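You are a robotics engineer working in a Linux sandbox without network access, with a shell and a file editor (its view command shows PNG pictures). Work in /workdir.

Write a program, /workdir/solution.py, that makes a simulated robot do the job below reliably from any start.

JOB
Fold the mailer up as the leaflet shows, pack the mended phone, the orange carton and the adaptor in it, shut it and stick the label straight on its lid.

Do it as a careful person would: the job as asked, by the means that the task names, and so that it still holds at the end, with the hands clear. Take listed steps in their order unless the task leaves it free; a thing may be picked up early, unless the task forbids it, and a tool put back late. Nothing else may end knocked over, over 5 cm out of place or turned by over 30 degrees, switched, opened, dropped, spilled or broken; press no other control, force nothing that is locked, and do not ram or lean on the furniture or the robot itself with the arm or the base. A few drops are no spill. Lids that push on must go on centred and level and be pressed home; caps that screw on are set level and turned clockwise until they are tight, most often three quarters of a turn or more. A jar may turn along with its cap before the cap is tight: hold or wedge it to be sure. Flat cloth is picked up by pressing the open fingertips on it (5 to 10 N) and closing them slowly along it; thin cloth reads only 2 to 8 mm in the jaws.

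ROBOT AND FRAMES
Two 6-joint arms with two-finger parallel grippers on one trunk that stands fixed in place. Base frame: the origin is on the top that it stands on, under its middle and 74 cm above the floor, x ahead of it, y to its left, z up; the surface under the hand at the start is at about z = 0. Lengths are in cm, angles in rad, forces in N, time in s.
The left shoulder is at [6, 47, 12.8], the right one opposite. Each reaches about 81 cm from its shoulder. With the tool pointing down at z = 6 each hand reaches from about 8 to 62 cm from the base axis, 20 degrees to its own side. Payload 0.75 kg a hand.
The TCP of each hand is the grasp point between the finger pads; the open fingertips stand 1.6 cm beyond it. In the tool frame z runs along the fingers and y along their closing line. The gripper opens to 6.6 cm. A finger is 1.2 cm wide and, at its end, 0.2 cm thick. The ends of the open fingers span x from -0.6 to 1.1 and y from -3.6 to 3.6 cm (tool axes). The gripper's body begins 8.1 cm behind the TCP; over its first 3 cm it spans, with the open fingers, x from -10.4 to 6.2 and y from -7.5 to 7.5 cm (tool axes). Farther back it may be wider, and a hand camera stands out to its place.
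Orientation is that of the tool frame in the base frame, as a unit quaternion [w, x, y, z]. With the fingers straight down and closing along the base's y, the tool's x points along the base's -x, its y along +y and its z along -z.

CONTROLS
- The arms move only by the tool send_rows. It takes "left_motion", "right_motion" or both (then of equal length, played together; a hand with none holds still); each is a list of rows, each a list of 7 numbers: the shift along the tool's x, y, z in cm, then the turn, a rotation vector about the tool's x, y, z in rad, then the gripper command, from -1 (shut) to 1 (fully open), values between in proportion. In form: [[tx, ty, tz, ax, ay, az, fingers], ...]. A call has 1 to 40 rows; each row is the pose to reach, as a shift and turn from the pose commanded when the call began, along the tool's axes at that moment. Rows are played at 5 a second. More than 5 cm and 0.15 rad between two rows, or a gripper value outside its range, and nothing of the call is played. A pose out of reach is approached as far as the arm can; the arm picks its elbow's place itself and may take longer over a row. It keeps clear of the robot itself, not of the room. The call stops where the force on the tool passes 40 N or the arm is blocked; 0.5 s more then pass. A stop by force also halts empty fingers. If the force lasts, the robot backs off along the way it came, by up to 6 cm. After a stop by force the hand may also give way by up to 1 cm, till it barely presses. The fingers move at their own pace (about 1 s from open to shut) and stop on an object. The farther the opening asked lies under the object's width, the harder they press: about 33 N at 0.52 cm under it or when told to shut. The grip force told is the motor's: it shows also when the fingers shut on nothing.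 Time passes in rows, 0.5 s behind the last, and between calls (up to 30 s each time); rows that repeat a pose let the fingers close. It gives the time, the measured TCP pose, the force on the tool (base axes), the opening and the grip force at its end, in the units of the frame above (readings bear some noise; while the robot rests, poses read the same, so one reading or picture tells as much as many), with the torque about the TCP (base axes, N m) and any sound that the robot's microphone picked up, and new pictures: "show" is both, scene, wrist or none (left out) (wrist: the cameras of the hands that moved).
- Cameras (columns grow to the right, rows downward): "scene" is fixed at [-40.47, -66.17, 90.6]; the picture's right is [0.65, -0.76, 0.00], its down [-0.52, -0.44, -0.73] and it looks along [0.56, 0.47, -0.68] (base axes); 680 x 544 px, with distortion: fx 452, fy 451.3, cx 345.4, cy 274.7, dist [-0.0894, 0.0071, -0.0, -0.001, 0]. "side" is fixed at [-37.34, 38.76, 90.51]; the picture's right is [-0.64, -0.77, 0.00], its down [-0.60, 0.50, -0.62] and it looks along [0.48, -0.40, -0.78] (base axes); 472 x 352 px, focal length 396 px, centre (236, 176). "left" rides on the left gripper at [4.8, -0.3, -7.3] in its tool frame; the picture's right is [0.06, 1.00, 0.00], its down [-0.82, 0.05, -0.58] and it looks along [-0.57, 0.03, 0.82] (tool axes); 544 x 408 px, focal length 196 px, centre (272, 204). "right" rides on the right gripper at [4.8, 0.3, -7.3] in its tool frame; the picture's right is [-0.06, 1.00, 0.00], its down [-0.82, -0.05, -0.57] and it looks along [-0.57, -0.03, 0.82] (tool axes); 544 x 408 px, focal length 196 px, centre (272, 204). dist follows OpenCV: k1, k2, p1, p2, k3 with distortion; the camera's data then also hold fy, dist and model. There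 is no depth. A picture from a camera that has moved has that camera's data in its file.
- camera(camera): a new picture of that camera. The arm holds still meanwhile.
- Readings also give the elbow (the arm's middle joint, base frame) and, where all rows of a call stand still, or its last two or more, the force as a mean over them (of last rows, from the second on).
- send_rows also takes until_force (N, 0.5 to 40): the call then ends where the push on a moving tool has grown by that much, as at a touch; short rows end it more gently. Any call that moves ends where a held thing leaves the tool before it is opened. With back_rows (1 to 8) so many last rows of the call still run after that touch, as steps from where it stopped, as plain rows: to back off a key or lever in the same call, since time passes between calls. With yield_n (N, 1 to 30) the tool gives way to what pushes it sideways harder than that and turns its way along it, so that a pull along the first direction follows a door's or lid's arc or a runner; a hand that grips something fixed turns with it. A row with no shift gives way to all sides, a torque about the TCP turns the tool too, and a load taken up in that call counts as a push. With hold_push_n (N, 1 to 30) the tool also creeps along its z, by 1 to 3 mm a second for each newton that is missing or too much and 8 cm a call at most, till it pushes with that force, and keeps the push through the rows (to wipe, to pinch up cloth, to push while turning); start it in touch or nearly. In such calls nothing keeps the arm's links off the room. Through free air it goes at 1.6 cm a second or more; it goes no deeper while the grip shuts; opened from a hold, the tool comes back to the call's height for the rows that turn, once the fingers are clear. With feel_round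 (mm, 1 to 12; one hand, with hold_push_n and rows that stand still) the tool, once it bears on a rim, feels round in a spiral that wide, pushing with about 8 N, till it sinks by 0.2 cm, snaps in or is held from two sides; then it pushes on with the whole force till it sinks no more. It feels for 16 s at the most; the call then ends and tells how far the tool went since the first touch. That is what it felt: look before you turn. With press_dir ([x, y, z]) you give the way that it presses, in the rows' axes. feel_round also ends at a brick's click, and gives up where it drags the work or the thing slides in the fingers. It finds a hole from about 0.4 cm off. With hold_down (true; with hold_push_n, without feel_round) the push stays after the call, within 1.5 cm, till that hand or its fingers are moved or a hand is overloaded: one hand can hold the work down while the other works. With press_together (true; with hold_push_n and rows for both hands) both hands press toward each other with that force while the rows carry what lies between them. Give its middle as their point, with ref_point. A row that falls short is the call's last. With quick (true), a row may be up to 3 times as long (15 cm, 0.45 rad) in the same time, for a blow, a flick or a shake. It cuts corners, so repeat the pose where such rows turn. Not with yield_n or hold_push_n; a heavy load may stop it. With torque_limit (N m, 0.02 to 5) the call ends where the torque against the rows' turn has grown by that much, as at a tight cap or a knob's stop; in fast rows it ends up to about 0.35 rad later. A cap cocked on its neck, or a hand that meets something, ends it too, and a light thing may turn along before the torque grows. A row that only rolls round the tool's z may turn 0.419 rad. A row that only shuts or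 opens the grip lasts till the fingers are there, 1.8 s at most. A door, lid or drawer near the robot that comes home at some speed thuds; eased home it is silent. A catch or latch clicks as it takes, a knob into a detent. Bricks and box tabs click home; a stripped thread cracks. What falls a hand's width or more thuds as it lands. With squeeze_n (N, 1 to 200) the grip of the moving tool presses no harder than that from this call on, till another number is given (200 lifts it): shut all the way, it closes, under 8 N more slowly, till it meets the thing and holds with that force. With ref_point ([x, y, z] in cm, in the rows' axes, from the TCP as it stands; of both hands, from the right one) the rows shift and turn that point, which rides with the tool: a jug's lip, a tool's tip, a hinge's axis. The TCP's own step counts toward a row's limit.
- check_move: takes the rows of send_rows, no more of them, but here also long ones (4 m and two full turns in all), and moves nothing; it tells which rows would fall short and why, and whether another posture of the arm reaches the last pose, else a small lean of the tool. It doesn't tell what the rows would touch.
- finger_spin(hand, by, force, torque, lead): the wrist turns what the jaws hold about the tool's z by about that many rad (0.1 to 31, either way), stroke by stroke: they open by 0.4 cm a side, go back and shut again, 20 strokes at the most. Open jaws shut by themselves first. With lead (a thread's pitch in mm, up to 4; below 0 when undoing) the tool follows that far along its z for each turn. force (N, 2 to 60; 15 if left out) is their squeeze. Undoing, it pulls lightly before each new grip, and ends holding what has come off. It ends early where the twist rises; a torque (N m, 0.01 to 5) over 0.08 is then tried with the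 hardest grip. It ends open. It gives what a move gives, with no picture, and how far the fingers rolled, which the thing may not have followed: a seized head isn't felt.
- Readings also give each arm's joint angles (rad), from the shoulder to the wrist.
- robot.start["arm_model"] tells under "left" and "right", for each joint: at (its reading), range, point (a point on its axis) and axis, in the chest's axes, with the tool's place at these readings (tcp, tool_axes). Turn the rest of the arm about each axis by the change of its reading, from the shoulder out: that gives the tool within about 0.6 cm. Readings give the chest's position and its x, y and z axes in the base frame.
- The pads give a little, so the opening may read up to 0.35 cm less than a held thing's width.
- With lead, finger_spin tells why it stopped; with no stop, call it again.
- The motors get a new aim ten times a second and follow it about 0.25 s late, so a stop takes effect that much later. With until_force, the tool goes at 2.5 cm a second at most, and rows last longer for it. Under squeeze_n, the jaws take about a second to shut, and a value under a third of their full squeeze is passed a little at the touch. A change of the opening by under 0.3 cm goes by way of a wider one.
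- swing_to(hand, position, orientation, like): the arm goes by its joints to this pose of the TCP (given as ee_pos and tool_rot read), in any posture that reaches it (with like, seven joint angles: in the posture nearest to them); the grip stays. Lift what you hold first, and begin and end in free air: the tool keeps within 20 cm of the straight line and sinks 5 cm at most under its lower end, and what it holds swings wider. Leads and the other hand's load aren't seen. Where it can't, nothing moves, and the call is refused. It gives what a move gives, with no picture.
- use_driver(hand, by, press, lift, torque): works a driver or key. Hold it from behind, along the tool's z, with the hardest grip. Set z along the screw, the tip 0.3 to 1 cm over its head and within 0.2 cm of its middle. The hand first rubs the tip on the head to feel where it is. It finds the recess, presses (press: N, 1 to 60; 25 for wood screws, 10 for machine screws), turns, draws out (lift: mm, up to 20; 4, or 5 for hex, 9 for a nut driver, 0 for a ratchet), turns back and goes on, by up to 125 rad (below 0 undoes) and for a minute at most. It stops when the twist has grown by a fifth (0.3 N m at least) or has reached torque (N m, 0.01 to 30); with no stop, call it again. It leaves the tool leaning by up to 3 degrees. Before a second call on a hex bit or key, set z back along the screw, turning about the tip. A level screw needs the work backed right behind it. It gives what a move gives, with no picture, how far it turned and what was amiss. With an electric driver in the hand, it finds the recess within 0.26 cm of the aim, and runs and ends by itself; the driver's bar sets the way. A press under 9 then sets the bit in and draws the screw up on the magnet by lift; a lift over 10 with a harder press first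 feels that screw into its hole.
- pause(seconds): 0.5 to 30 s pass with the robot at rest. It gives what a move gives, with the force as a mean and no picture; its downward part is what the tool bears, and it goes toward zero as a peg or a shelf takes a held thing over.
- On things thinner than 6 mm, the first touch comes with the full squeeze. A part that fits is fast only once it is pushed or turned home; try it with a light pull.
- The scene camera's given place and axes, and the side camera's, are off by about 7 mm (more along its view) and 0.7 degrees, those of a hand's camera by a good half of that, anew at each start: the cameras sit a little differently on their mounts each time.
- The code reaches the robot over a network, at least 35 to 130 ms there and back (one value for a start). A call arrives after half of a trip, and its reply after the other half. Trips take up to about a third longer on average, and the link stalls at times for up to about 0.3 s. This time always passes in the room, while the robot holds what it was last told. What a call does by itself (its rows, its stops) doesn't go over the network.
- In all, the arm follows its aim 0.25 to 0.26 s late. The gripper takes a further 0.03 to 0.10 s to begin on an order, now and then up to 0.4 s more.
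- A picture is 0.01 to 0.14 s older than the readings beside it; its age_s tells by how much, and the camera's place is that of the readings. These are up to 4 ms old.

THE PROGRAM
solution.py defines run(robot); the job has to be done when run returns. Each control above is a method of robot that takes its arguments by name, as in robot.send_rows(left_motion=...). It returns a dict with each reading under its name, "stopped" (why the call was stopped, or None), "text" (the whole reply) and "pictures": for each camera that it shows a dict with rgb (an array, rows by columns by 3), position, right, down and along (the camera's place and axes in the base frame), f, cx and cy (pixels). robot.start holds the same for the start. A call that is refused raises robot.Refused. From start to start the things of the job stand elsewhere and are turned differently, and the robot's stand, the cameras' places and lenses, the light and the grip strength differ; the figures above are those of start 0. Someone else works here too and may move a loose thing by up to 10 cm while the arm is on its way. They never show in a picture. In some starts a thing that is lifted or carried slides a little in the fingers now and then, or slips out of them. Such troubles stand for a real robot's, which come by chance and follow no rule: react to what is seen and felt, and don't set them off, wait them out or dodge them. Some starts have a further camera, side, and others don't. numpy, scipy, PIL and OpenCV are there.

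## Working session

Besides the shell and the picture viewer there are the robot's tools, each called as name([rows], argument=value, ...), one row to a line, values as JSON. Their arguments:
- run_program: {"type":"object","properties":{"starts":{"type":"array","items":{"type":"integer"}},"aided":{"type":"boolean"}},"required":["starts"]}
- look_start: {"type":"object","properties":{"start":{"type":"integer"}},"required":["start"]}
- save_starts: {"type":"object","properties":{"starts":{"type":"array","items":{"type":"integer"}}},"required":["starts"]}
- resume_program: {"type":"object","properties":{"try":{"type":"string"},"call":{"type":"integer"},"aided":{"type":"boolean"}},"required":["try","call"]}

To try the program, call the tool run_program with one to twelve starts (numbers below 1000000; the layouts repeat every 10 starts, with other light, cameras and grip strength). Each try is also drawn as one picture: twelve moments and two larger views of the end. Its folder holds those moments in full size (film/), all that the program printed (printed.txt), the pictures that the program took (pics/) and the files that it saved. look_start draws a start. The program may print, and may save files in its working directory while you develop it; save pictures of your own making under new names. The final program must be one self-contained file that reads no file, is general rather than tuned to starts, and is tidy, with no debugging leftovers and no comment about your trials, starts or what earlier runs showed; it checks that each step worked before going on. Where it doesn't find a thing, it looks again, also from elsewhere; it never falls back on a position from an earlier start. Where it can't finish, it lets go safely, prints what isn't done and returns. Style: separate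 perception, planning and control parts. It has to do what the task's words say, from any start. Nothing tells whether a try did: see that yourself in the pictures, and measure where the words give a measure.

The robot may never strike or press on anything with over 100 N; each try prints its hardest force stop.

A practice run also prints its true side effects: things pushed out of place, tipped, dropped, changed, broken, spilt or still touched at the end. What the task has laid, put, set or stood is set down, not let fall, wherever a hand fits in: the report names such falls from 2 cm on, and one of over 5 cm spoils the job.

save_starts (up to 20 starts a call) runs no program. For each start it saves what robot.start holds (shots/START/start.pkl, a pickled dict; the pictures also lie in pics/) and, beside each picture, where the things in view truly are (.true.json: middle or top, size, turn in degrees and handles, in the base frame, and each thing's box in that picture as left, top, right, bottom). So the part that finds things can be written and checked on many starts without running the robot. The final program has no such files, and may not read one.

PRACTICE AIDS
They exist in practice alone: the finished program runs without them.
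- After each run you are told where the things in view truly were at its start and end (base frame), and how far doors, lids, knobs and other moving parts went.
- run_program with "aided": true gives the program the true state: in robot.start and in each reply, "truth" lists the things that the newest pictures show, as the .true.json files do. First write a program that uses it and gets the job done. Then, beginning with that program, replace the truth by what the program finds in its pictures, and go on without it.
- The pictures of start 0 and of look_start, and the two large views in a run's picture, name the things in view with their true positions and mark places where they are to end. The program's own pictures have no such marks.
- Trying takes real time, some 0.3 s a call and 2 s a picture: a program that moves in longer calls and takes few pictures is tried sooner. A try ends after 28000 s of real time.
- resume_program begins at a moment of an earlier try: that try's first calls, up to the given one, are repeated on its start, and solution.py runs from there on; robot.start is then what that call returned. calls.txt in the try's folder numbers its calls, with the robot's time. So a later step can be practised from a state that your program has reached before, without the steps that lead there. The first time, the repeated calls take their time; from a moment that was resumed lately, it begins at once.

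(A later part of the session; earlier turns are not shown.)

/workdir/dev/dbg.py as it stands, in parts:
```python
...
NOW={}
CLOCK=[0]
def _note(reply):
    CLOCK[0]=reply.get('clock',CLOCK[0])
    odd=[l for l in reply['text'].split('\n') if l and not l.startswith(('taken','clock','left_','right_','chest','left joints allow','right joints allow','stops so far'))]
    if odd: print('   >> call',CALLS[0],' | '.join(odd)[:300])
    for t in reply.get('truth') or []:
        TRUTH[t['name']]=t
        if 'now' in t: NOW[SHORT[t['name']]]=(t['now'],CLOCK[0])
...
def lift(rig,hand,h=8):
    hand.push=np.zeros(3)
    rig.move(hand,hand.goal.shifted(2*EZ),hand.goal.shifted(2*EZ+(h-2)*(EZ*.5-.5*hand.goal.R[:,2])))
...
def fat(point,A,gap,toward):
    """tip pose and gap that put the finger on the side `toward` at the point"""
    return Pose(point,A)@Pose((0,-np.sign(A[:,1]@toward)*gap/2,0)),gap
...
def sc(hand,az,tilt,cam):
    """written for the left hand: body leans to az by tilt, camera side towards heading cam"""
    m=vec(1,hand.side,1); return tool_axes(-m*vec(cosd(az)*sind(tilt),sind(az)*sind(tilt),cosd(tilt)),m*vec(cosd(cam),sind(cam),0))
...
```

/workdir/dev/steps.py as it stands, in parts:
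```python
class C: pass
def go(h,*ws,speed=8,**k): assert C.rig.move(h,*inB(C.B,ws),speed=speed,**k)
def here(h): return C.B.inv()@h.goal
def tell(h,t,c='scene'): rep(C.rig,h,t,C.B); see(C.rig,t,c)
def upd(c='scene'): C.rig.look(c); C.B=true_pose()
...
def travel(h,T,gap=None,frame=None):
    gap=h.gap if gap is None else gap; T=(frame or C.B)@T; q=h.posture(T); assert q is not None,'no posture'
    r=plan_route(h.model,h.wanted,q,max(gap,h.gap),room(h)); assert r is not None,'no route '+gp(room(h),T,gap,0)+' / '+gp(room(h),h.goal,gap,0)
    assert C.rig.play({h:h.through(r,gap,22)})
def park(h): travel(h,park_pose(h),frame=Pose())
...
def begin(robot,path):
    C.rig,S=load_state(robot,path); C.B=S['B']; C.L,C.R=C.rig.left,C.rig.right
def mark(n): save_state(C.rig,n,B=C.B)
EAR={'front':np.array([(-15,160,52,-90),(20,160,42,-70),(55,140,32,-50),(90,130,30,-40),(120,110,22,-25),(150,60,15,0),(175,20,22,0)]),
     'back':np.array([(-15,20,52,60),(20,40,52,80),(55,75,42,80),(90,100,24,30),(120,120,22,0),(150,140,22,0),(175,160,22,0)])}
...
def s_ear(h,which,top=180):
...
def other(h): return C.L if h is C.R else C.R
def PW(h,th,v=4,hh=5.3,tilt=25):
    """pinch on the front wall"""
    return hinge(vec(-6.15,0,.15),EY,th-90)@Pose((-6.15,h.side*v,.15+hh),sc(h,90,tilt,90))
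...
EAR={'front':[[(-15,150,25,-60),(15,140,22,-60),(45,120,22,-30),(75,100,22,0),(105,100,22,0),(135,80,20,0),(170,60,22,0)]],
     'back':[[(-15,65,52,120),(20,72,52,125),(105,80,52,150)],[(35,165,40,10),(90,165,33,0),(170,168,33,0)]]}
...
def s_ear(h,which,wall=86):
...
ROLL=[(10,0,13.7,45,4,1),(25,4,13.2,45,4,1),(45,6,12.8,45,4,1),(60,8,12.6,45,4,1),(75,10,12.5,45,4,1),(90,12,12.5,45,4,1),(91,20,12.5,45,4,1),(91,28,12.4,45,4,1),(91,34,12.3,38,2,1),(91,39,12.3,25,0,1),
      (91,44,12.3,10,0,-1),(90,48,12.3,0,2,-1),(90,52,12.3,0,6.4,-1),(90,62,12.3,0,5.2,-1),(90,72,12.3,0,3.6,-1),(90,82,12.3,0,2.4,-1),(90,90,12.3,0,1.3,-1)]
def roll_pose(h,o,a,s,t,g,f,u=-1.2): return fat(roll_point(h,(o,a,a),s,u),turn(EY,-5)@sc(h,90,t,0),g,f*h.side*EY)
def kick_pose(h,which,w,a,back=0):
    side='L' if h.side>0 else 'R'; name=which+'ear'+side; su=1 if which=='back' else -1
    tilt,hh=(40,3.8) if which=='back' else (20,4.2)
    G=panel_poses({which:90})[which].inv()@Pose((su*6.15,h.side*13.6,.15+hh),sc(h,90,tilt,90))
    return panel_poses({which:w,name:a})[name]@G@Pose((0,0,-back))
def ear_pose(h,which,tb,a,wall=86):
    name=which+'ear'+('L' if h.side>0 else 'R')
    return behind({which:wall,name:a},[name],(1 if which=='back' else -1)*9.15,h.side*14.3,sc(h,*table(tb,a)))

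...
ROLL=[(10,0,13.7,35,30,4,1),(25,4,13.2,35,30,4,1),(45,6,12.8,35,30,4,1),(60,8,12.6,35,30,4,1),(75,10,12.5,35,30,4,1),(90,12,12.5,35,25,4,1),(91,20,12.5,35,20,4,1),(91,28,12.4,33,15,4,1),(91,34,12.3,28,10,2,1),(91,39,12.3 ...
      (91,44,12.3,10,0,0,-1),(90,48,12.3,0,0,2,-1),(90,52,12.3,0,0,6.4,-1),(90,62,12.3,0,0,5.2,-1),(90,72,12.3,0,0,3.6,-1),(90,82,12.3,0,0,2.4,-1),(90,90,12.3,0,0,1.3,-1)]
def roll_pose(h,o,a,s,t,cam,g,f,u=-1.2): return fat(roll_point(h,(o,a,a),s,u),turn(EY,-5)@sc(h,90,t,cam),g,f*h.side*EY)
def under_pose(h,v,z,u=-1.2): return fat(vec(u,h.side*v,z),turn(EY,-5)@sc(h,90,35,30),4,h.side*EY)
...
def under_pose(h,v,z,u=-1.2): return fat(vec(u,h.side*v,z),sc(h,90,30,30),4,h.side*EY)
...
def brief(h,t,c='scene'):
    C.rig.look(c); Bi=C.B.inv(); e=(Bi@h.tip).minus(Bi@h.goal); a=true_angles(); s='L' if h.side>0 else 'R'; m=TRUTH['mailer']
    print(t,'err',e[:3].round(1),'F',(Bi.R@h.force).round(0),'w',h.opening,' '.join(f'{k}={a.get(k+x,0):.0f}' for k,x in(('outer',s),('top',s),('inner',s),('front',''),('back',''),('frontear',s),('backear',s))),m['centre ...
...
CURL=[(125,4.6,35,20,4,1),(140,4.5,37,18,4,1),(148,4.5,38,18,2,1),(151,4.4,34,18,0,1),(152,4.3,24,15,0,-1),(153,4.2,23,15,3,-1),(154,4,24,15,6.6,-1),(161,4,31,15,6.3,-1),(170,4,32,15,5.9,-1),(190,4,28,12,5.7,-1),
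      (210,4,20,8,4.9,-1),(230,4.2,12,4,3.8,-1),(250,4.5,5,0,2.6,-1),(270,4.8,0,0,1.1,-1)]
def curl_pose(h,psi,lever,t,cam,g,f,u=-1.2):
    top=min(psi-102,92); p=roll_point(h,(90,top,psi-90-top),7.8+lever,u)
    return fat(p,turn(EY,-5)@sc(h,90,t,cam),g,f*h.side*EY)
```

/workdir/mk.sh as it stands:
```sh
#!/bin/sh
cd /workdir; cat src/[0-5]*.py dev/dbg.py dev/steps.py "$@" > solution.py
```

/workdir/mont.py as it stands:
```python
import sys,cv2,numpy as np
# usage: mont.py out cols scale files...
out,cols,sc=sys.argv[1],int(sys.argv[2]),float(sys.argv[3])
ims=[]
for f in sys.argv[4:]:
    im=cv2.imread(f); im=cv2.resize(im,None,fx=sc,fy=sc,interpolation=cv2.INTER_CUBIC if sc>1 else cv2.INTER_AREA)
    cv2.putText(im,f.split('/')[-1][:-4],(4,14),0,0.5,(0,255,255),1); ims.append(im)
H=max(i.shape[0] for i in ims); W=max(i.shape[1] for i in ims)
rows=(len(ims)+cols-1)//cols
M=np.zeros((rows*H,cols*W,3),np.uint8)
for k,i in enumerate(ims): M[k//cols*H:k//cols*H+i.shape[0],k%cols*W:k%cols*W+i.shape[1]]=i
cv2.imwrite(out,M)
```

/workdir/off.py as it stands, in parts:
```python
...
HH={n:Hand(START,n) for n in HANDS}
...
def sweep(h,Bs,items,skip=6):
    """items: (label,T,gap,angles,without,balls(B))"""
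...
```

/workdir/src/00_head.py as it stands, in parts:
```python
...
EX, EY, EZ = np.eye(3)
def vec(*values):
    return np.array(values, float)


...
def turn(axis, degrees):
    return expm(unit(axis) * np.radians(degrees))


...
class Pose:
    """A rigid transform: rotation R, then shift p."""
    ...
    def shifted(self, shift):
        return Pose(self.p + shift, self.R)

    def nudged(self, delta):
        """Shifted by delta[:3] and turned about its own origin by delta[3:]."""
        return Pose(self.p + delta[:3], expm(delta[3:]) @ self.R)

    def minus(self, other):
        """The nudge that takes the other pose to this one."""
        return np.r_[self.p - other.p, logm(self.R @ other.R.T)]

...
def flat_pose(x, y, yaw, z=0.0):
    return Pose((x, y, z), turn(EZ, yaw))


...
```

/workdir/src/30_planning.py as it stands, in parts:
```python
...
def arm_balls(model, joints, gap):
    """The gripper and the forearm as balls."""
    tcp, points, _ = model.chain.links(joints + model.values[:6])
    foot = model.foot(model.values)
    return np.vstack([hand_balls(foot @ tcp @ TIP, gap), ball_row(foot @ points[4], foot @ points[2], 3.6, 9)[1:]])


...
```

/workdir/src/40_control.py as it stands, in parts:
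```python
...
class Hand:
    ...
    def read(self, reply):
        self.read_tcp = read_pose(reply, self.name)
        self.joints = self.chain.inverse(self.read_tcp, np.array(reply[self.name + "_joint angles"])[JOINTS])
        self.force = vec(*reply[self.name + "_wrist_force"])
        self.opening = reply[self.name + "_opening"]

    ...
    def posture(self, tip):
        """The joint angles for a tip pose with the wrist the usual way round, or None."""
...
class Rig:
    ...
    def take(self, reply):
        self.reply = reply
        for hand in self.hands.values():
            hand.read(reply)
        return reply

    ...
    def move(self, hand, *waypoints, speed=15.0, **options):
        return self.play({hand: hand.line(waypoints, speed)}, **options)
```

resume_program(try="059_start2", call=197, aided=true)

```text
start 2: the program ran to its end; ended at 337 s after 19 calls; force stops 0; side effects: send box front is still touched; picture: runs/060_start2/film.png
truly, at the start (base frame, cm): mailer middle [19.9, -4.8, 0.2], turned -102.0 degrees; mended phone middle [6.2, 21.9, 0.8], turned -108.0 degrees; mailer inside top [20.3, -4.9, 0.3], turned -102.0 degrees; orange carton middle [6.2, 33.3, 0.8], turned -110.0 degrees; adaptor middle [27.7, 23.9, 1.1], turned -108.0 degrees; label middle [24.0, -46.6, 7.5], turned -78.0 degrees; mailer lid middle [38.7, -8.9, 0.2], turned to -0.0 degrees (shut 90.0, open 0.0); mailer back wall middle [29.4, -6.9, 0.2], turned to -0.0 degrees (shut 90.0, open 0.0); mailer right lid wing middle [36.2, -20.5, 0.2], turned to 0.0 degrees (shut 90.0, open 0.0); mailer right back ear middle [26.6, -19.3, 0.2], turned to 0.0 degrees (shut 90.0, open 0.0); mailer tuck flap middle [47.7, -10.9, 0.2],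 turned to -0.0 degrees (shut 90.0, open 0.0); mailer left lid wing middle [41.3, 2.6, 0.2], turned to 0.0 degrees (shut 90.0, open 0.0); mailer left inner wall middle [24.6, 16.3, 0.2], turned to 0.0 degrees (shut 90.0, open 0.0); mailer right outer wall middle [17.0, -18.4, 0.2], turned to 0.0 degrees (shut 90.0, open 0.0); mailer left back ear middle [32.0, 5.6, 0.2], turned to 0.0 degrees (shut 90.0, open 0.0); mailer left wall top middle [23.7, 12.5, 0.2], turned to 0.0 degrees (shut 90.0, open 0.0)
truly, at the end (base frame, cm): mailer middle [27.3, -8.2, 0.2], turned -88.0 degrees; mended phone middle [6.2, 21.9, 0.8], turned -108.0 degrees; mailer inside top [27.7, -8.2, 0.3], turned -88.0 degrees; orange carton middle [6.2, 33.3, 0.8], turned -110.0 degrees; adaptor middle [27.7, 23.9, 1.1], turned -108.0 degrees; label middle [24.0, -46.6, 7.5], turned -78.0 degrees; mailer left wall top middle [27.0, 1.8, 7.4], turned to 71.3 degrees (shut 90.0, open 0.0); mailer right front ear middle [18.9, -20.0, 3.4], turned to -57.8 degrees (shut 90.0, open 0.0); mailer front wall middle [20.9, -8.4, 3.7], turned to 85.6 degrees (shut 90.0, open 0.0); mailer left inner wall middle [27.0, 1.4, 4.0], turned to 107.8 degrees (shut 90.0, open 0.0); mailer left outer wall middle [27.0, 2.1, 3.7], turned to 89.8 degrees (shut 90.0, open 0.0); mailer left front ear middle [23.4, 1.7, 3.8], turned to 89.6 degrees (shut 90.0, open 0.0); mailer left lid wing middle [34.4, 3.8, 13.2], turned to 7.7 degrees (shut 90.0, open 0.0); mailer left back ear middle [30.8, 1.9, 3.9], turned to 89.6 degrees (shut 90.0, open 0.0); mailer right outer wall middle [27.7, -22.1, 0.2], turned to 0.7 degrees (shut 90.0, open 0.0); mailer lid middle [35.1, -8.0, 13.2], turned to -0.3 degrees (shut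 90.0, open 0.0)
truly, parts that move: mailer lid turns from 90 (shut) to 0 (open) degrees: -0 at the start, -0.3 to -0 on the way, -0.3 at the end; mailer back wall turns from 90 (shut) to 0 (open) degrees: -0 at the start, -0 to 84.4 on the way, 83 at the end; mailer right lid wing turns from 90 (shut) to 0 (open) degrees: 0 at the start, 0 to 0 on the way, 0 at the end; mailer right back ear turns from 90 (shut) to 0 (open) degrees: 0 at the start, 0 to 0 on the way, 0 at the end; mailer tuck flap turns from 90 (shut) to 0 (open) degrees: -0 at the start, -0 to -0 on the way, -0 at the end; mailer left lid wing turns from 90 (shut) to 0 (open) degrees: 0 at the start, 0 to 7.8 on the way, 7.7 at the end; mailer left inner wall turns from 90 (shut) to 0 (open) degrees: 0 at the start, 0 to 111 on the way, 107.8 at the end; mailer right outer wall turns from 90 (shut) to 0 (open) degrees: 0 at the start, 0 to 2.2 on the way, 0.7 at the end
low err [ 0.  -0.1  0.1] F [ 2. -2.  7.] w 3.53 outer=89 top=90 inner=68 front=86 back=84 frontear=89 backear=89 [27.4, -8.2, 0.2] 1.0 0
sq err [-0.1 -0.3  0.2] F [  5. -17.  -1.] w 1.1 outer=90 top=69 inner=109 front=86 back=83 frontear=90 backear=90 [27.3, -8.2, 0.2] 2.0 0
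sq0 err [-0.  -0.2  0.2] F [ 2. -9. -0.] w 0.84 outer=90 top=70 inner=110 front=86 back=83 frontear=90 backear=90 [27.3, -8.2, 0.2] 2.0 0
z 1.5 err [-0.1 -0.2  0. ] F [ -1.   2. -11.] w 0.86 outer=90 top=70 inner=110 front=86 back=83 frontear=90 backear=90 [27.3, -8.2, 0.3] 2.0 1
z 2.0 err [-0.1 -0.1 -0.2] F [ -2.   2. -12.] w 0.86 outer=90 top=69 inner=111 front=86 back=83 frontear=90 backear=90 [27.3, -8.1, 0.5] 2.0 2
z 2.5 err [-0.2 -0.1 -0.5] F [ -1.  -0. -13.] w 0.86 outer=90 top=69 inner=111 front=86 back=83 frontear=90 backear=90 [27.3, -8.1, 0.6] 2.0 2
z 1.5 err [-0.2 -0.1 -0. ] F [-0. -3.  5.] w 0.84 outer=90 top=70 inner=110 front=86 back=83 frontear=90 backear=90 [27.3, -8.1, 0.3] 2.0 1
z 1.0 err [-0.1 -0.2  0.2] F [-1. -2.  7.] w 0.84 outer=90 top=71 inner=109 front=86 back=83 frontear=90 backear=90 [27.3, -8.2, 0.2] 2.0 0
open err [ 0.1 -0.1  0. ] F [ 0. -2. -6.] w 3.95 outer=90 top=71 inner=108 front=86 back=83 frontear=90 backear=90 [27.3, -8.2, 0.2] 2.0 0
open err [ 0.1 -0.1  0. ] F [ 0. -2. -6.] w 3.95 outer=90 top=71 inner=108 front=86 back=83 frontear=90 backear=90 [27.3, -8.2, 0.2] 2.0 0
STATE d call 216 clock 337.2 real 67
```

```bash
cd /workdir
cat > dev/e33.py <<'E'
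def run(robot):
    begin(robot,'060_start2/state_d.pkl'); L,R=C.L,C.R; upd()
    A=turn(EY,-5)@sc(L,90,0,0)
    for u in (-1,):
        go(L,(Pose((u,9.85,9),A),0),Pose((u,9.85,7.5),A))
        for f in (5,10,20,28):
            L.push=-f*EZ; go(L,here(L),here(L)); brief(L,f'f {f}','left'); print(C.rig.reply['text'][-0:0],[k for k in C.rig.reply if 'sound' in k])
        lift(C.rig,L,4); brief(L,'off','left')
    C.rig.take(C.rig.robot.pause(seconds=10)); brief(L,'off','left'); print(C.rig.reply['text']); mark('a')
E
./mk.sh dev/e33.py
```

```text
(no output)
```

resume_program(try="060_start2", call=216, aided=true)

```text
start 2: the program ran to its end; ended at 355 s after 14 calls; force stops 0; side effects: send box front is still touched; picture: runs/061_start2/film.png
truly, at the start (base frame, cm): mailer middle [19.9, -4.8, 0.2], turned -102.0 degrees; mended phone middle [6.2, 21.9, 0.8], turned -108.0 degrees; mailer inside top [20.3, -4.9, 0.3], turned -102.0 degrees; orange carton middle [6.2, 33.3, 0.8], turned -110.0 degrees; adaptor middle [27.7, 23.9, 1.1], turned -108.0 degrees; label middle [24.0, -46.6, 7.5], turned -78.0 degrees; mailer lid middle [38.7, -8.9, 0.2], turned to -0.0 degrees (shut 90.0, open 0.0); mailer back wall middle [29.4, -6.9, 0.2], turned to -0.0 degrees (shut 90.0, open 0.0); mailer right lid wing middle [36.2, -20.5, 0.2], turned to 0.0 degrees (shut 90.0, open 0.0); mailer right back ear middle [26.6, -19.3, 0.2], turned to 0.0 degrees (shut 90.0, open 0.0); mailer tuck flap middle [47.7, -10.9, 0.2], turned to -0.0 degrees (shut 90.0, open 0.0); mailer left lid wing middle [41.3, 2.6, 0.2], turned to 0.0 degrees (shut 90.0, open 0.0); mailer left inner wall middle [24.6, 16.3, 0.2], turned to 0.0 degrees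 (shut 90.0, open 0.0); mailer right outer wall middle [17.0, -18.4, 0.2], turned to 0.0 degrees (shut 90.0, open 0.0); mailer left back ear middle [32.0, 5.6, 0.2], turned to 0.0 degrees (shut 90.0, open 0.0); mailer left wall top middle [23.7, 12.5, 0.2], turned to 0.0 degrees (shut 90.0, open 0.0)
truly, at the end (base frame, cm): mailer middle [27.3, -8.3, 0.2], turned -88.0 degrees; mended phone middle [6.2, 21.9, 0.8], turned -108.0 degrees; mailer inside top [27.7, -8.3, 0.3], turned -88.0 degrees; orange carton middle [6.2, 33.3, 0.8], turned -110.0 degrees; adaptor middle [27.7, 23.9, 1.1], turned -108.0 degrees; label middle [24.0, -46.6, 7.5], turned -78.0 degrees; mailer right front ear middle [18.9, -20.0, 3.4], turned to -57.8 degrees (shut 90.0, open 0.0); mailer left wall top middle [26.9, 1.7, 7.3], turned to 81.3 degrees (shut 90.0, open 0.0); mailer front wall middle [20.9, -8.5, 3.7], turned to 85.6 degrees (shut 90.0, open 0.0); mailer left lid wing middle [34.1, 3.8, 13.2], turned to 7.7 degrees (shut 90.0, open 0.0); mailer left inner wall middle [26.9, 1.4, 3.9], turned to 98.1 degrees (shut 90.0, open 0.0); mailer left outer wall middle [26.9, 2.1, 3.7], turned to 89.6 degrees (shut 90.0, open 0.0); mailer left front ear middle [23.3, 1.6, 3.8], turned to 89.5 degrees (shut 90.0, open 0.0); mailer left back ear middle [30.7, 1.9, 3.9], turned to 89.7 degrees (shut 90.0, open 0.0); mailer right outer wall middle [27.8, -22.2, 0.2], turned to 0.6 degrees (shut 90.0, open 0.0); mailer lid middle [34.9, -8.0, 13.2], turned to -0.3 degrees (shut 90.0, open 0.0)
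truly, parts that move: mailer lid turns from 90 (shut) to 0 (open) degrees: -0 at the start, -0.3 to -0 on the way, -0.3 at the end; mailer back wall turns from 90 (shut) to 0 (open) degrees: -0 at the start, -0 to 84.4 on the way, 83.6 at the end; mailer right lid wing turns from 90 (shut) to 0 (open) degrees: 0 at the start, 0 to 0 on the way, 0 at the end; mailer right back ear turns from 90 (shut) to 0 (open) degrees: 0 at the start, 0 to 0 on the way, 0 at the end; mailer tuck flap turns from 90 (shut) to 0 (open) degrees: -0 at the start, -0 to -0 on the way, -0 at the end; mailer left lid wing turns from 90 (shut) to 0 (open) degrees: 0 at the start, 0 to 7.8 on the way, 7.7 at the end; mailer left inner wall turns from 90 (shut) to 0 (open) degrees: 0 at the start, 0 to 111 on the way, 98.1 at the end; mailer right outer wall turns from 90 (shut) to 0 (open) degrees: 0 at the start, 0 to 2.2 on the way, 0.6 at the end
f 5 err [ 0.1  0.1 -0.1] F [ 3. -4.  9.] w 0.0 outer=90 top=72 inner=107 front=86 back=83 frontear=90 backear=90 [27.3, -8.2, 0.2] 2.0 0
 []
f 10 err [ 0.1  0.2 -0.3] F [-0.  3. 12.] w 0.0 outer=90 top=78 inner=101 front=86 back=83 frontear=90 backear=90 [27.3, -8.2, 0.2] 2.0 0
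 []
   >> call 223 heard: click, click
f 20 err [ 0.   0.1 -0.3] F [ 3. -3. 23.] w 0.0 outer=90 top=80 inner=99 front=86 back=84 frontear=90 backear=90 [27.3, -8.2, 0.2] 2.0 0
 []
f 28 err [ 0.   0.1 -0.3] F [ 4. -6. 30.] w 0.0 outer=90 top=81 inner=98 front=86 back=84 frontear=90 backear=90 [27.3, -8.2, 0.2] 2.0 0
 []
off err [-0.1 -0.1 -0.2] F [ 0. -1. -6.] w 0.0 outer=90 top=81 inner=98 front=86 back=84 frontear=90 backear=90 [27.3, -8.2, 0.2] 2.0 0
off err [-0.1 -0.2  0.2] F [ 1. -4. -4.] w 0.0 outer=90 top=81 inner=98 front=86 back=84 frontear=90 backear=90 [27.3, -8.3, 0.2] 2.0 0
clock: 355.2
left_ee_pos: [25.08, 1.11, 13.69]
left_tool_rot: [0.03, 0.998, 0.042, 0.024]
left_wrist_force: [1.2, -3.5, -3.9]
left_mean force: [1.39, -2.69, -4.54]
left_moment: [-0.19, -0.04, -0.03]
left_opening: 0.0
left_finger_force: 18.5
left_joint angles: [1.187, 0.452, 0.0, 1.237, -0.028, 1.379, -1.868]
left_elbow: [12.92, 29.9, 37.2]
right_ee_pos: [20.84, -14.9, 6.85]
right_tool_rot: [-0.161, 0.703, -0.679, -0.138]
right_wrist_force: [0.8, 3.2, 10.7]
right_mean force: [0.97, 5.06, 9.81]
right_moment: [0.2, -0.16, -0.07]
right_opening: 0.25
right_finger_force: 24.7
right_joint angles: [1.03, -0.068, 0.0, 2.288, 0.363, 0.569, -0.852]
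right_elbow: [7.98, -43.7, 43.11]
chest position: [-0.0, -0.01, 12.8]
chest axes: [[1.0, 0.0, 0.0001], [0.0, 1.0, -0.0001], [-0.0001, 0.0001, 1.0]]
STATE a call 230 clock 355.2 real 57
```

```bash
cd /workdir; cat > /tmp/a.py <<'E'
import json,glob
for n in range(10):
    T={}
    for f in glob.glob(f'/workdir/shots/{n}/**/*.true.json',recursive=True):
        d=json.load(open(f))
        for t in (d if isinstance(d,list) else d.get('things',d.get('truth'))): T[t['name']]=t
    print(n,*[f"{k[:7]} {T[k]['centre']} {T[k]['yaw']:.0f}" for k in('mailer','mended phone','orange carton','adaptor','label') if k in T],sep=' | ')
print(T['label'],T['mended phone'],T['adaptor'],T['orange carton'],T['mailer inside'],sep='\n')
E
python /tmp/a.py; python mont.py pics/a.png 3 0.7 $(for n in 0 1 3 6 8 9; do ls shots/$n/pics/*scene.png; done)
```

```text
0 | mailer [14.5, -9.0, 0.2] -95 | mended  [5.2, 25.9, 0.8] -93 | orange  [20.1, 32.6, 0.8] -87 | adaptor [17.3, 22.6, 1.1] -102 | label [29.2, -42.6, 7.5] -127
1 | mailer [22.3, -12.7, 0.2] -68 | mended  [5.1, 24.5, 0.8] -90 | orange  [21.1, 25.7, 0.8] -109 | adaptor [26.9, 18.1, 1.1] -100 | label [26.1, -48.7, 7.5] -98
2 | mailer [19.9, -4.8, 0.2] -102 | mended  [6.2, 21.9, 0.8] -108 | orange  [6.2, 33.3, 0.8] -110 | adaptor [27.7, 23.9, 1.1] -108 | label [24.0, -46.6, 7.5] -78
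3 | mailer [16.6, -5.7, 0.2] -101 | mended  [4.4, 19.4, 0.8] -62 | orange  [26.3, 31.7, 0.8] -95 | adaptor [20.0, 24.0, 1.1] -110 | label [26.4, -45.7, 7.5] -69
4 | mailer [17.5, -6.2, 0.2] -90 | mended  [5.6, 23.2, 0.8] -80 | orange  [15.2, 32.7, 0.8] -48 | adaptor [33.2, 15.6, 1.1] -78 | label [29.4, -33.5, 7.5] -90
5 | mailer [16.9, -6.4, 0.2] -104 | mended  [6.3, 23.5, 0.8] -69 | orange  [23.7, 32.3, 0.8] -108 | adaptor [29.1, 22.3, 1.1] -113 | label [26.9, -36.3, 7.5] -99
6 | mailer [20.8, -0.5, 0.2] -53 | mended  [2.7, 24.6, 0.8] -94 | orange  [20.5, 35.6, 0.8] -48 | adaptor [17.8, 23.4, 1.1] -104 | label [27.7, -48.2, 7.5] -124
7 | mailer [16.4, -10.8, 0.2] -92 | mended  [5.5, 20.3, 0.8] -87 | orange  [19.4, 35.7, 0.8] -118 | adaptor [18.6, 23.0, 1.1] -79 | label [24.1, -40.2, 9.0] -82
8 | mailer [17.7, -13.5, 0.2] -56 | mended  [4.7, 22.7, 0.8] -65 | orange  [19.8, 30.6, 0.8] -80 | adaptor [25.9, 20.4, 1.1] -87 | label [23.8, -50.4, 7.5] -77
9 | mailer [24.7, -4.0, 0.2] -118 | mended  [6.5, 25.7, 0.8] -79 | orange  [30.3, 26.9, 0.8] -83 | adaptor [19.7, 19.6, 1.1] -99 | label [26.3, -40.2, 7.5] -63
{'name': 'label', 'centre': [26.3, -40.2, 7.5], 'size': [6.0, 9.0, 0.0], 'yaw': -63.0, 'tilt': 0, 'foot_top_z': [7.4, 7.6]}
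{'name': 'mended phone', 'centre': [6.5, 25.7, 0.8], 'size': [4.8, 11.4, 1.6], 'yaw': -79.0, 'tilt': 0, 'foot_top_z': [0.0, 1.6]}
{'name': 'adaptor', 'centre': [19.7, 19.6, 1.1], 'size': [3.8, 6.4, 2.1], 'yaw': -99.0, 'tilt': 0, 'foot_top_z': [0.0, 2.1], 'box': [296, 0, 317, 14]}
{'name': 'orange carton', 'centre': [30.3, 26.9, 0.8], 'size': [4.6, 6.6, 1.6], 'yaw': -83.0, 'tilt': 0, 'foot_top_z': [0.0, 1.6], 'box': [331, 55, 372, 112]}
{'name': 'mailer inside', 'top': [25.0, -4.2, 0.3], 'size': [16.2, 9.6], 'yaw': -118.0}
```

View /workdir/pics/a.png

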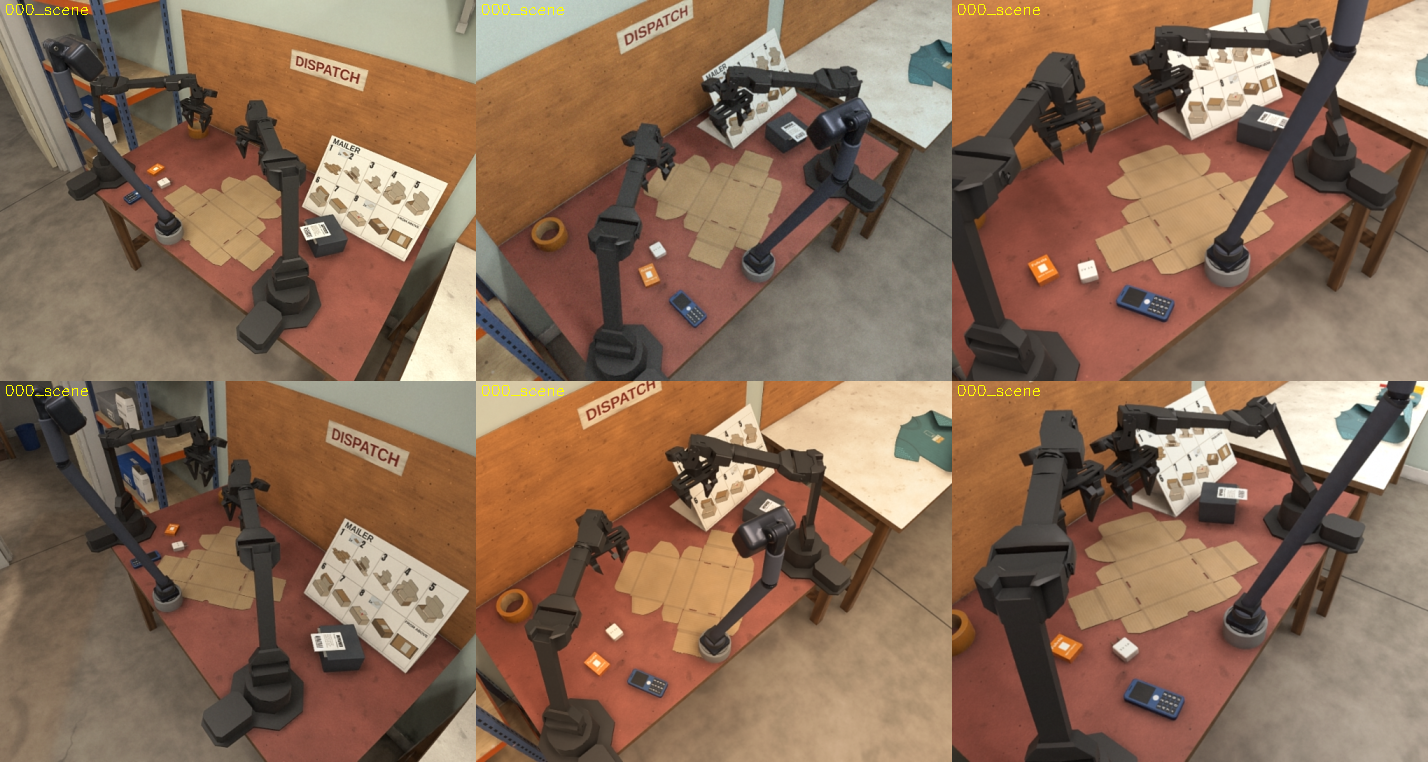

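```bash
cd /workdir; cat > /tmp/a.py <<'E'
exec(open('off.py').read())
L,R=HH['left'],HH['right']
BS=[flat_pose(22,2,0),flat_pose(24,6,0),flat_pose(21,-3,0)]
ang=dict(front=86,back=84,frontearR=0,backearR=-55,frontearL=90,backearL=90,outerL=90,topL=80,innerL=100)
hb=lambda B: arm_balls(L.model,L.posture(B@PW(L,86,5)),0)
print('pinch twist')
sweep(R,BS,[(str(a),kick_pose(R,'back',84,a),0,{**ang,'backearR':a},['backearR'],hb) for a in (-55,-30,0,30,60,90,110)])
print('push')
for which in EAR:
  for tb in EAR[which]:
    sweep(R,BS,[(which+str(a),ear_pose(R,which,tb,a),0,{**ang,which+'earR':a},[which+'earR'],hb) for a in np.linspace(-75 if tb[0][0]<0 and which=='back' else tb[0][0],tb[-1][0],7).round()])
E
python /tmp/a.py
```

```text
pinch twist
-55 [  9.48 -12.06   3.62] 0.61 0.48 0.71 | wingR 3.0 table 4.1 lid 4.1
-30 [  8.34 -13.12   3.74] 0.82 0.72 0.91 | wingR 1.7 back 4.2 table 4.3
0 [  6.55 -13.6    3.93] 0.53 0.54 0.58 | wingR 1.1 outerR 4.3 back 4.3
30 [  4.76 -13.12   4.12] 0.06 0.10 0.08 | wingR 1.7 back 4.2 topL 4.3
60 [  3.45 -11.8    4.26] 0.38 0.41 0.34 | frontearR 2.9 wingR 3.2 front 4.0
90 [  2.97 -10.     4.31] 0.86 0.79 0.81 | front 0.9 frontearR 1.1 tuck 3.6
110 [ 3.18 -8.77  4.28] 0.74 0.60 0.88 | front 0.8 robot 1.5 tuck 3.0
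push
front-15.0 [ -8.26 -13.94   3.01] 0.59 0.61 0.58 | front 3.8 table 4.5 outerR 4.8
front16.0 [ -6.08 -14.39   3.16] 0.50 0.52 0.48 | front 3.2 outerR 4.5 table 4.7
front47.0 [ -3.69 -13.44   3.33] 0.38 0.42 0.35 | front 3.4 outerR 4.5 table 4.8
front78.0 [ -2.26 -11.34   3.43] 0.41 0.46 0.37 | front 2.7 wingR 3.8 outerR 4.4
front108.0 [-2.07 -9.31  3.44] 0.44 0.50 0.39 | front 2.3 wingR 3.5 outerR 4.4
front139.0 [-2.83 -7.38  3.39] 0.58 0.65 0.53 | front 2.1 wingR 3.0 lid 3.2
front170.0 [-4.88 -5.9   3.25] 0.67 0.74 0.62 | front 0.6 lid 3.9 wingR 3.9
back-75.0 [11.54 -7.25  2.78] 0.67 0.57 0.76 | wingR 1.2 table 2.9 lid 3.8
back-45.0 [ 11.16 -11.26   2.81] 0.74 0.64 0.82 | wingR 1.9 table 2.9 back 4.6
back-15.0 [  8.64 -13.84   2.98] 0.83 0.73 0.90 | wingR 2.3 table 3.1 outerR 3.9
back15.0 [  5.83 -14.31   3.18] 0.80 0.78 0.81 | wingR 2.8 outerR 3.0 topR 3.1
back45.0 [  3.64 -13.35   3.33] 0.71 0.69 0.72 | wingR 2.5 outerR 3.2 table 3.5
back75.0 [  2.31 -11.46   3.43] 0.63 0.61 0.69 | wingR 2.2 outerR 3.3 innerR 3.4
back105.0 [ 2.08 -9.39  3.44] 0.56 0.54 0.62 | wingR 1.3 back 2.9 outerR 3.3
back35.0 [  7.24 -15.87   3.08] 0.53 0.54 0.49 | frontearR 0.6 wingR 2.1 front 2.8
back58.0 [  3.78 -13.98   3.32] 0.60 0.62 0.56 | frontearR 3.1 front 3.9 wingR 4.0
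back80.0 [  2.31 -11.72   3.43] 0.64 0.67 0.60 | frontearR 2.8 front 3.0 back 4.5
back102.0 [ 2.03 -9.73  3.45] 0.67 0.71 0.63 | frontearR 2.6 front 2.7 back 4.5
back125.0 [ 2.54 -7.97  3.41] 0.70 0.74 0.65 | front 3.0 frontearR 3.0 back 4.0
back148.0 [ 3.59 -6.67  3.34] 0.72 0.74 0.66 | front 2.9 back 3.0 frontearR 3.3
back170.0 [ 5.05 -5.87  3.23] 0.73 0.71 0.66 | back 1.5 front 1.8 lid 2.0
```

```bash
cd /workdir; cat >> dev/steps.py <<'E'
def s_grip(h,v=6):
    th=NOW['front'][0]
    travel(h,PW(h,th,v,9),3); go(h,PW(h,th,v)); go(h,(PW(h,th,v),0),PW(h,th,v),PW(h,th,v))
def s_ungrip(h):
    h.push=np.zeros(3); T=here(h); go(h,T,(T,3)); go(h,T@Pose((0,0,-4.5)))
def s_shift(h,target):
    T=here(h); d=target.minus(C.B); B=C.B
    assert C.rig.move(h,*[B.nudged(d*k/4)@T for k in range(1,5)],speed=6); C.B=target; brief(h,'shifted'); upd()
def s_under(h):
    o=other(h); T=here(o); o.push=np.zeros(3)
    travel(h,*under_pose(h,26.5,4)); go(o,T.shifted(vec(.5,0,3.2))); brief(o,'lifted')
    go(h,under_pose(h,26,.3),under_pose(h,24,.3)); go(o,T)
def s_roll(h,lean=95):
    o=other(h); A=turn(EY,-5)@sc(h,90,0,0)
    o.push=vec(3*(lean>90),0,-10); go(o,PW(o,lean,6),PW(o,lean,6)); upd(); brief(h,'a')
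    go(h,*[roll_pose(h,*w) for w in ROLL[:6]])
    go(h,*[curl_pose(h,*w) for w in CURL[:7]],speed=6)
    o.push=vec(0,0,-10); go(o,PW(o,89,6),PW(o,89,6)); brief(h,'b')
    def P(z,g): return fat(vec(-1.2,h.side*10.5,z),A,g,h.side*EY)
    go(h,*[curl_pose(h,*w) for w in CURL[7:12]],P(2,3.5),P(1,3.5),speed=5); brief(h,'c')
    go(h,P(1,2.2),P(1,1),(P(1,1)[0],0),speed=4); brief(h,'sq')
    go(h,(here(h),3),here(h).shifted(8*EZ)); brief(h,'open')
    go(h,(Pose((-1,h.side*9.85,9),A),0),Pose((-1,h.side*9.85,7.5),A)); h.push=-25*EZ; go(h,here(h),here(h),here(h)); brief(h,'press')
    lift(C.rig,h,4)
E
cat > dev/e34.py <<'E'
def run(robot):
    begin(robot,'061_start2/state_a.pkl'); L,R=C.L,C.R
    s_ungrip(R); travel(R,Pose((-2,-24,16),sc(R,90,30,90))); upd(); s_grip(L); s_shift(L,flat_pose(22,3,0)); L.push=-10*EZ; go(L,here(L),here(L)); mark('a')
    s_ear(R,'back'); s_ear(R,'front'); upd(); mark('b')
    s_under(R); mark('c'); s_roll(R,88); s_ungrip(L); park(L); park(R); upd(); tell(R,'done'); mark('d')
E
./mk.sh dev/e34.py
```

```text
(no output)
```

resume_program(try="061_start2", call=230, aided=true)

```text
start 2: the program ran to its end; ended at 457 s after 61 calls; force stops 0; side effects: none; picture: runs/062_start2/film.png
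truly, at the start (base frame, cm): mailer middle [19.9, -4.8, 0.2], turned -102.0 degrees; mended phone middle [6.2, 21.9, 0.8], turned -108.0 degrees; mailer inside top [20.3, -4.9, 0.3], turned -102.0 degrees; orange carton middle [6.2, 33.3, 0.8], turned -110.0 degrees; adaptor middle [27.7, 23.9, 1.1], turned -108.0 degrees; label middle [24.0, -46.6, 7.5], turned -78.0 degrees; mailer lid middle [38.7, -8.9, 0.2], turned to -0.0 degrees (shut 90.0, open 0.0); mailer back wall middle [29.4, -6.9, 0.2], turned to -0.0 degrees (shut 90.0, open 0.0); mailer right lid wing middle [36.2, -20.5, 0.2], turned to 0.0 degrees (shut 90.0, open 0.0); mailer right back ear middle [26.6, -19.3, 0.2], turned to 0.0 degrees (shut 90.0, open 0.0); mailer tuck flap middle [47.7, -10.9, 0.2], turned to -0.0 degrees (shut 90.0, open 0.0); mailer left lid wing middle [41.3, 2.6, 0.2], turned to 0.0 degrees (shut 90.0, open 0.0); mailer left inner wall middle [24.6, 16.3, 0.2], turned to 0.0 degrees (shut 90.0, open 0.0); mailer right outer wall middle [17.0, -18.4, 0.2], turned to 0.0 degrees (shut 90.0, open 0.0); mailer left back ear middle [32.0, 5.6, 0.2], turned to 0.0 degrees (shut 90.0, open 0.0); mailer left wall top middle [23.7, 12.5, 0.2], turned to 0.0 degrees (shut 90.0, open 0.0)
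truly, at the end (base frame, cm): mailer middle [22.6, 4.1, 0.2], turned -89.0 degrees; mended phone middle [6.2, 21.9, 0.8], turned -108.0 degrees; mailer inside top [23.0, 4.1, 0.3], turned -89.0 degrees; orange carton middle [6.2, 33.3, 0.8], turned -110.0 degrees; adaptor middle [27.7, 23.9, 1.1], turned -108.0 degrees; label middle [24.0, -46.6, 7.5], turned -78.0 degrees; mailer left lid wing middle [29.6, 16.1, 13.2], turned to 7.6 degrees (shut 90.0, open 0.0); mailer left wall top middle [22.4, 14.1, 7.3], turned to 81.3 degrees (shut 90.0, open 0.0); mailer tuck flap middle [31.2, 4.3, 22.3], turned to -0.1 degrees (shut 90.0, open 0.0); mailer right lid wing middle [30.5, -7.6, 13.2], turned to 0.1 degrees (shut 90.0, open 0.0); mailer left back ear middle [26.2, 14.2, 3.8], turned to 89.5 degrees (shut 90.0, open 0.0); mailer left outer wall middle [22.4, 14.4, 3.7], turned to 89.6 degrees (shut 90.0, open 0.0); label feeder middle [27.7, -45.8, 3.8], turned -78.0 degrees; mailer left inner wall middle [22.4, 13.7, 3.9], turned to 98.1 degrees (shut 90.0, open 0.0); mailer lid middle [30.2, 4.2, 13.2], turned to -0.3 degrees (shut 90.0, open 0.0); mailer right wall top middle [23.0, -10.7, 6.0], turned to 47.7 degrees (shut 90.0, open 0.0)
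truly, parts that move: mailer lid turns from 90 (shut) to 0 (open) degrees: -0 at the start, -0.3 to -0 on the way, -0.3 at the end; mailer back wall turns from 90 (shut) to 0 (open) degrees: -0 at the start, -0 to 84 on the way, 84 at the end; mailer right lid wing turns from 90 (shut) to 0 (open) degrees: 0 at the start, 0 to 0.1 on the way, 0.1 at the end; mailer right back ear turns from 90 (shut) to 0 (open) degrees: 0 at the start, -43.7 to 169.8 on the way, 89.9 at the end; mailer tuck flap turns from 90 (shut) to 0 (open) degrees: -0 at the start, -0.1 to -0 on the way, -0.1 at the end; mailer left lid wing turns from 90 (shut) to 0 (open) degrees: 0 at the start, 0 to 7.7 on the way, 7.6 at the end; mailer left inner wall turns from 90 (shut) to 0 (open) degrees: 0 at the start, 0 to 107.8 on the way, 98.1 at the end; mailer right outer wall turns from 90 (shut) to 0 (open) degrees: 0 at the start, 0 to 90.4 on the way, 50.9 at the end
4 wingL=8? innerL=98 backearL=90? topL=81 outerL=90 front=85 frontearL=90 frontearR=-58? | mailer [22.2, 3.1, 0.2] -1.0 tilt 1
ear 170 r goal [ 5.05 -5.87  3.23] err [-0.26  0.11  0.04] [0.  0.2 0.2] F [ -3.  -10.2   1.5] w 0.0
  == ear 170 back=84 backearR=170 wingL=8? innerL=98 backearL=90? topL=81 outerL=90 front=85 frontearL=90 frontearR=-58? | mailer [22.2, 3.2, 0.2] -1.0 tilt 0
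rest r goal [  0.93 -12.86   5.86] err [-0.01  0.14 -0.05] [-0.2  0.   0. ] F [ 1.  -0.5 -6.8] w 0.0
  == rest back=84? backearR=95 wingL=8? innerL=98 backearL=90? topL=81 outerL=90 front=85 frontearL=90 frontearR=-58 | mailer [22.2, 3.2, 0.2] -1.0 tilt 0
ear 170 r goal [-4.88 -5.9   3.25] err [ 0.2  -0.    0.12] [ 0.1 -0.2 -0.1] F [ -2.8 -10.1   0. ] w 0.0
  == ear 170 back=84? backearR=95 wingL=8? innerL=98 backearL=90 topL=81 outerL=90 front=85 frontearL=90 frontearR=160 | mailer [22.2, 3.2, 0.2] -1.0 tilt 0
rest r goal [ -2.61 -12.84   6.2 ] err [-0.1   0.07  0.11] [-0.   0.1 -0. ] F [-0.2  0.9 -7. ] w 0.0
  == rest back=84? backearR=95 wingL=8? innerL=98 backearL=90? topL=81 outerL=90 front=85 frontearL=90 frontearR=89 | mailer [22.2, 3.2, 0.2] -1.0 tilt 0
STATE b call 263 clock 416.9 real 169
lifted err [ 0.  -0.1 -0. ] F [ 1. -1. -8.] w 0.25 outer=90 top=81 inner=98 front=85 back=84 frontear=90 backear=90 [22.7, 2.9, 3.3] 0.0 2
STATE c call 268 clock 423.2 real 183
a err [ 0.5 -0.2 -0. ] F [ -2. -11.   3.] w 4.1 outer=0 top=5 inner=5 front=86 back=84 frontear=89 backear=95 [22.5, 3.8, 0.2] 1.0 0
b err [0.1 0.1 0.4] F [ 4. 11.  2.] w 6.59 outer=90 top=42 inner=13 front=86 back=84 frontear=91 backear=95 [22.7, 4.1, 0.2] 2.0 0
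c err [-0.1 -0.  -0.1] F [-0.  1.  5.] w 3.5 outer=89 top=89 inner=72 front=86 back=84 frontear=90 backear=90 [22.7, 4.1, 0.2] 2.0 0
sq err [-0.1  0.3  0. ] F [ 3. 17. -0.] w 0.84 outer=90 top=70 inner=110 front=86 back=84 frontear=90 backear=90 [22.7, 4.1, 0.2] 2.0 0
open err [0.1 0.  0. ] F [ 1.  0. -6.] w 2.98 outer=90 top=69 inner=109 front=87 back=84 frontear=90 backear=90 [22.6, 4.1, 0.2] 1.0 0
press err [-0.1 -0.4 -0.5] F [ 4.  5. 30.] w 0.0 outer=89 top=51 inner=64 front=87 back=84 frontear=89 backear=90 [22.6, 4.1, 0.2] 1.0 0
done r goal [  2.8  -34.15  27.  ] err [ 0.08 -0.06  0.11] [ 0.2 -0.1  0.2] F [6.3 5.7 5. ] w 0.0
  == done back=84? backearR=90? wingL=8 innerL=98 outerR=51? backearL=90 topL=81 topR=48 innerR=64? outerL=90 front=87? frontearL=90? frontearR=89? | mailer [22.6, 4.1, 0.2] 1.0 tilt 0
STATE d call 291 clock 457.0 real 259
```

```bash
cd /workdir; cat >> dev/steps.py <<'E'
def s_roll(h,lean=95):
    o=other(h); A=turn(EY,-5)@sc(h,90,0,0)
    o.push=vec(3*(lean>90),0,-10); go(o,here(o),here(o)); upd(); go(o,PW(o,lean,6),PW(o,lean,6)); upd(); brief(h,'a')
    go(h,*[roll_pose(h,*w) for w in ROLL[:6]])
    go(h,*[curl_pose(h,*w) for w in CURL[:7]],speed=6); upd()
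    o.push=vec(0,0,-10); go(o,PW(o,89,6),PW(o,89,6)); brief(h,'b')
    def P(z,g): return fat(vec(-1.2,h.side*10.5,z),A,g,h.side*EY)
    go(h,*[curl_pose(h,*w) for w in CURL[7:12]],P(2,3.5),P(1,3.5),speed=5); brief(h,'c')
    go(h,P(1,2.2),P(1,1),(P(1,1)[0],0),speed=4); brief(h,'sq')
    go(h,(here(h),3),here(h).shifted(8*EZ)); brief(h,'open'); upd()
    s_click(h)
def s_click(h):
    A=sc(h,90,0,60); T=Pose((-2,h.side*9.65,7.6),A)
    go(h,(T.shifted(1.5*EZ),0),T.shifted(.4*EZ)); go(h,T,speed=2); brief(h,'touch')
    for f in (12,25):
        h.push=-f*EZ; go(h,here(h),here(h),here(h)); brief(h,'press')
    lift(C.rig,h,4)
E
cat > dev/e34.py <<'E'
def run(robot):
    begin(robot,'062_start2/state_c.pkl'); L,R=C.L,C.R
    s_roll(R,88); mark('c'); s_ungrip(L); park(L); park(R); upd(); tell(R,'done'); mark('d')
E
./mk.sh dev/e34.py; sed -i 's/^def _note(reply):/def _note(reply):/' dev/dbg.py
```

```text
(no output)
```

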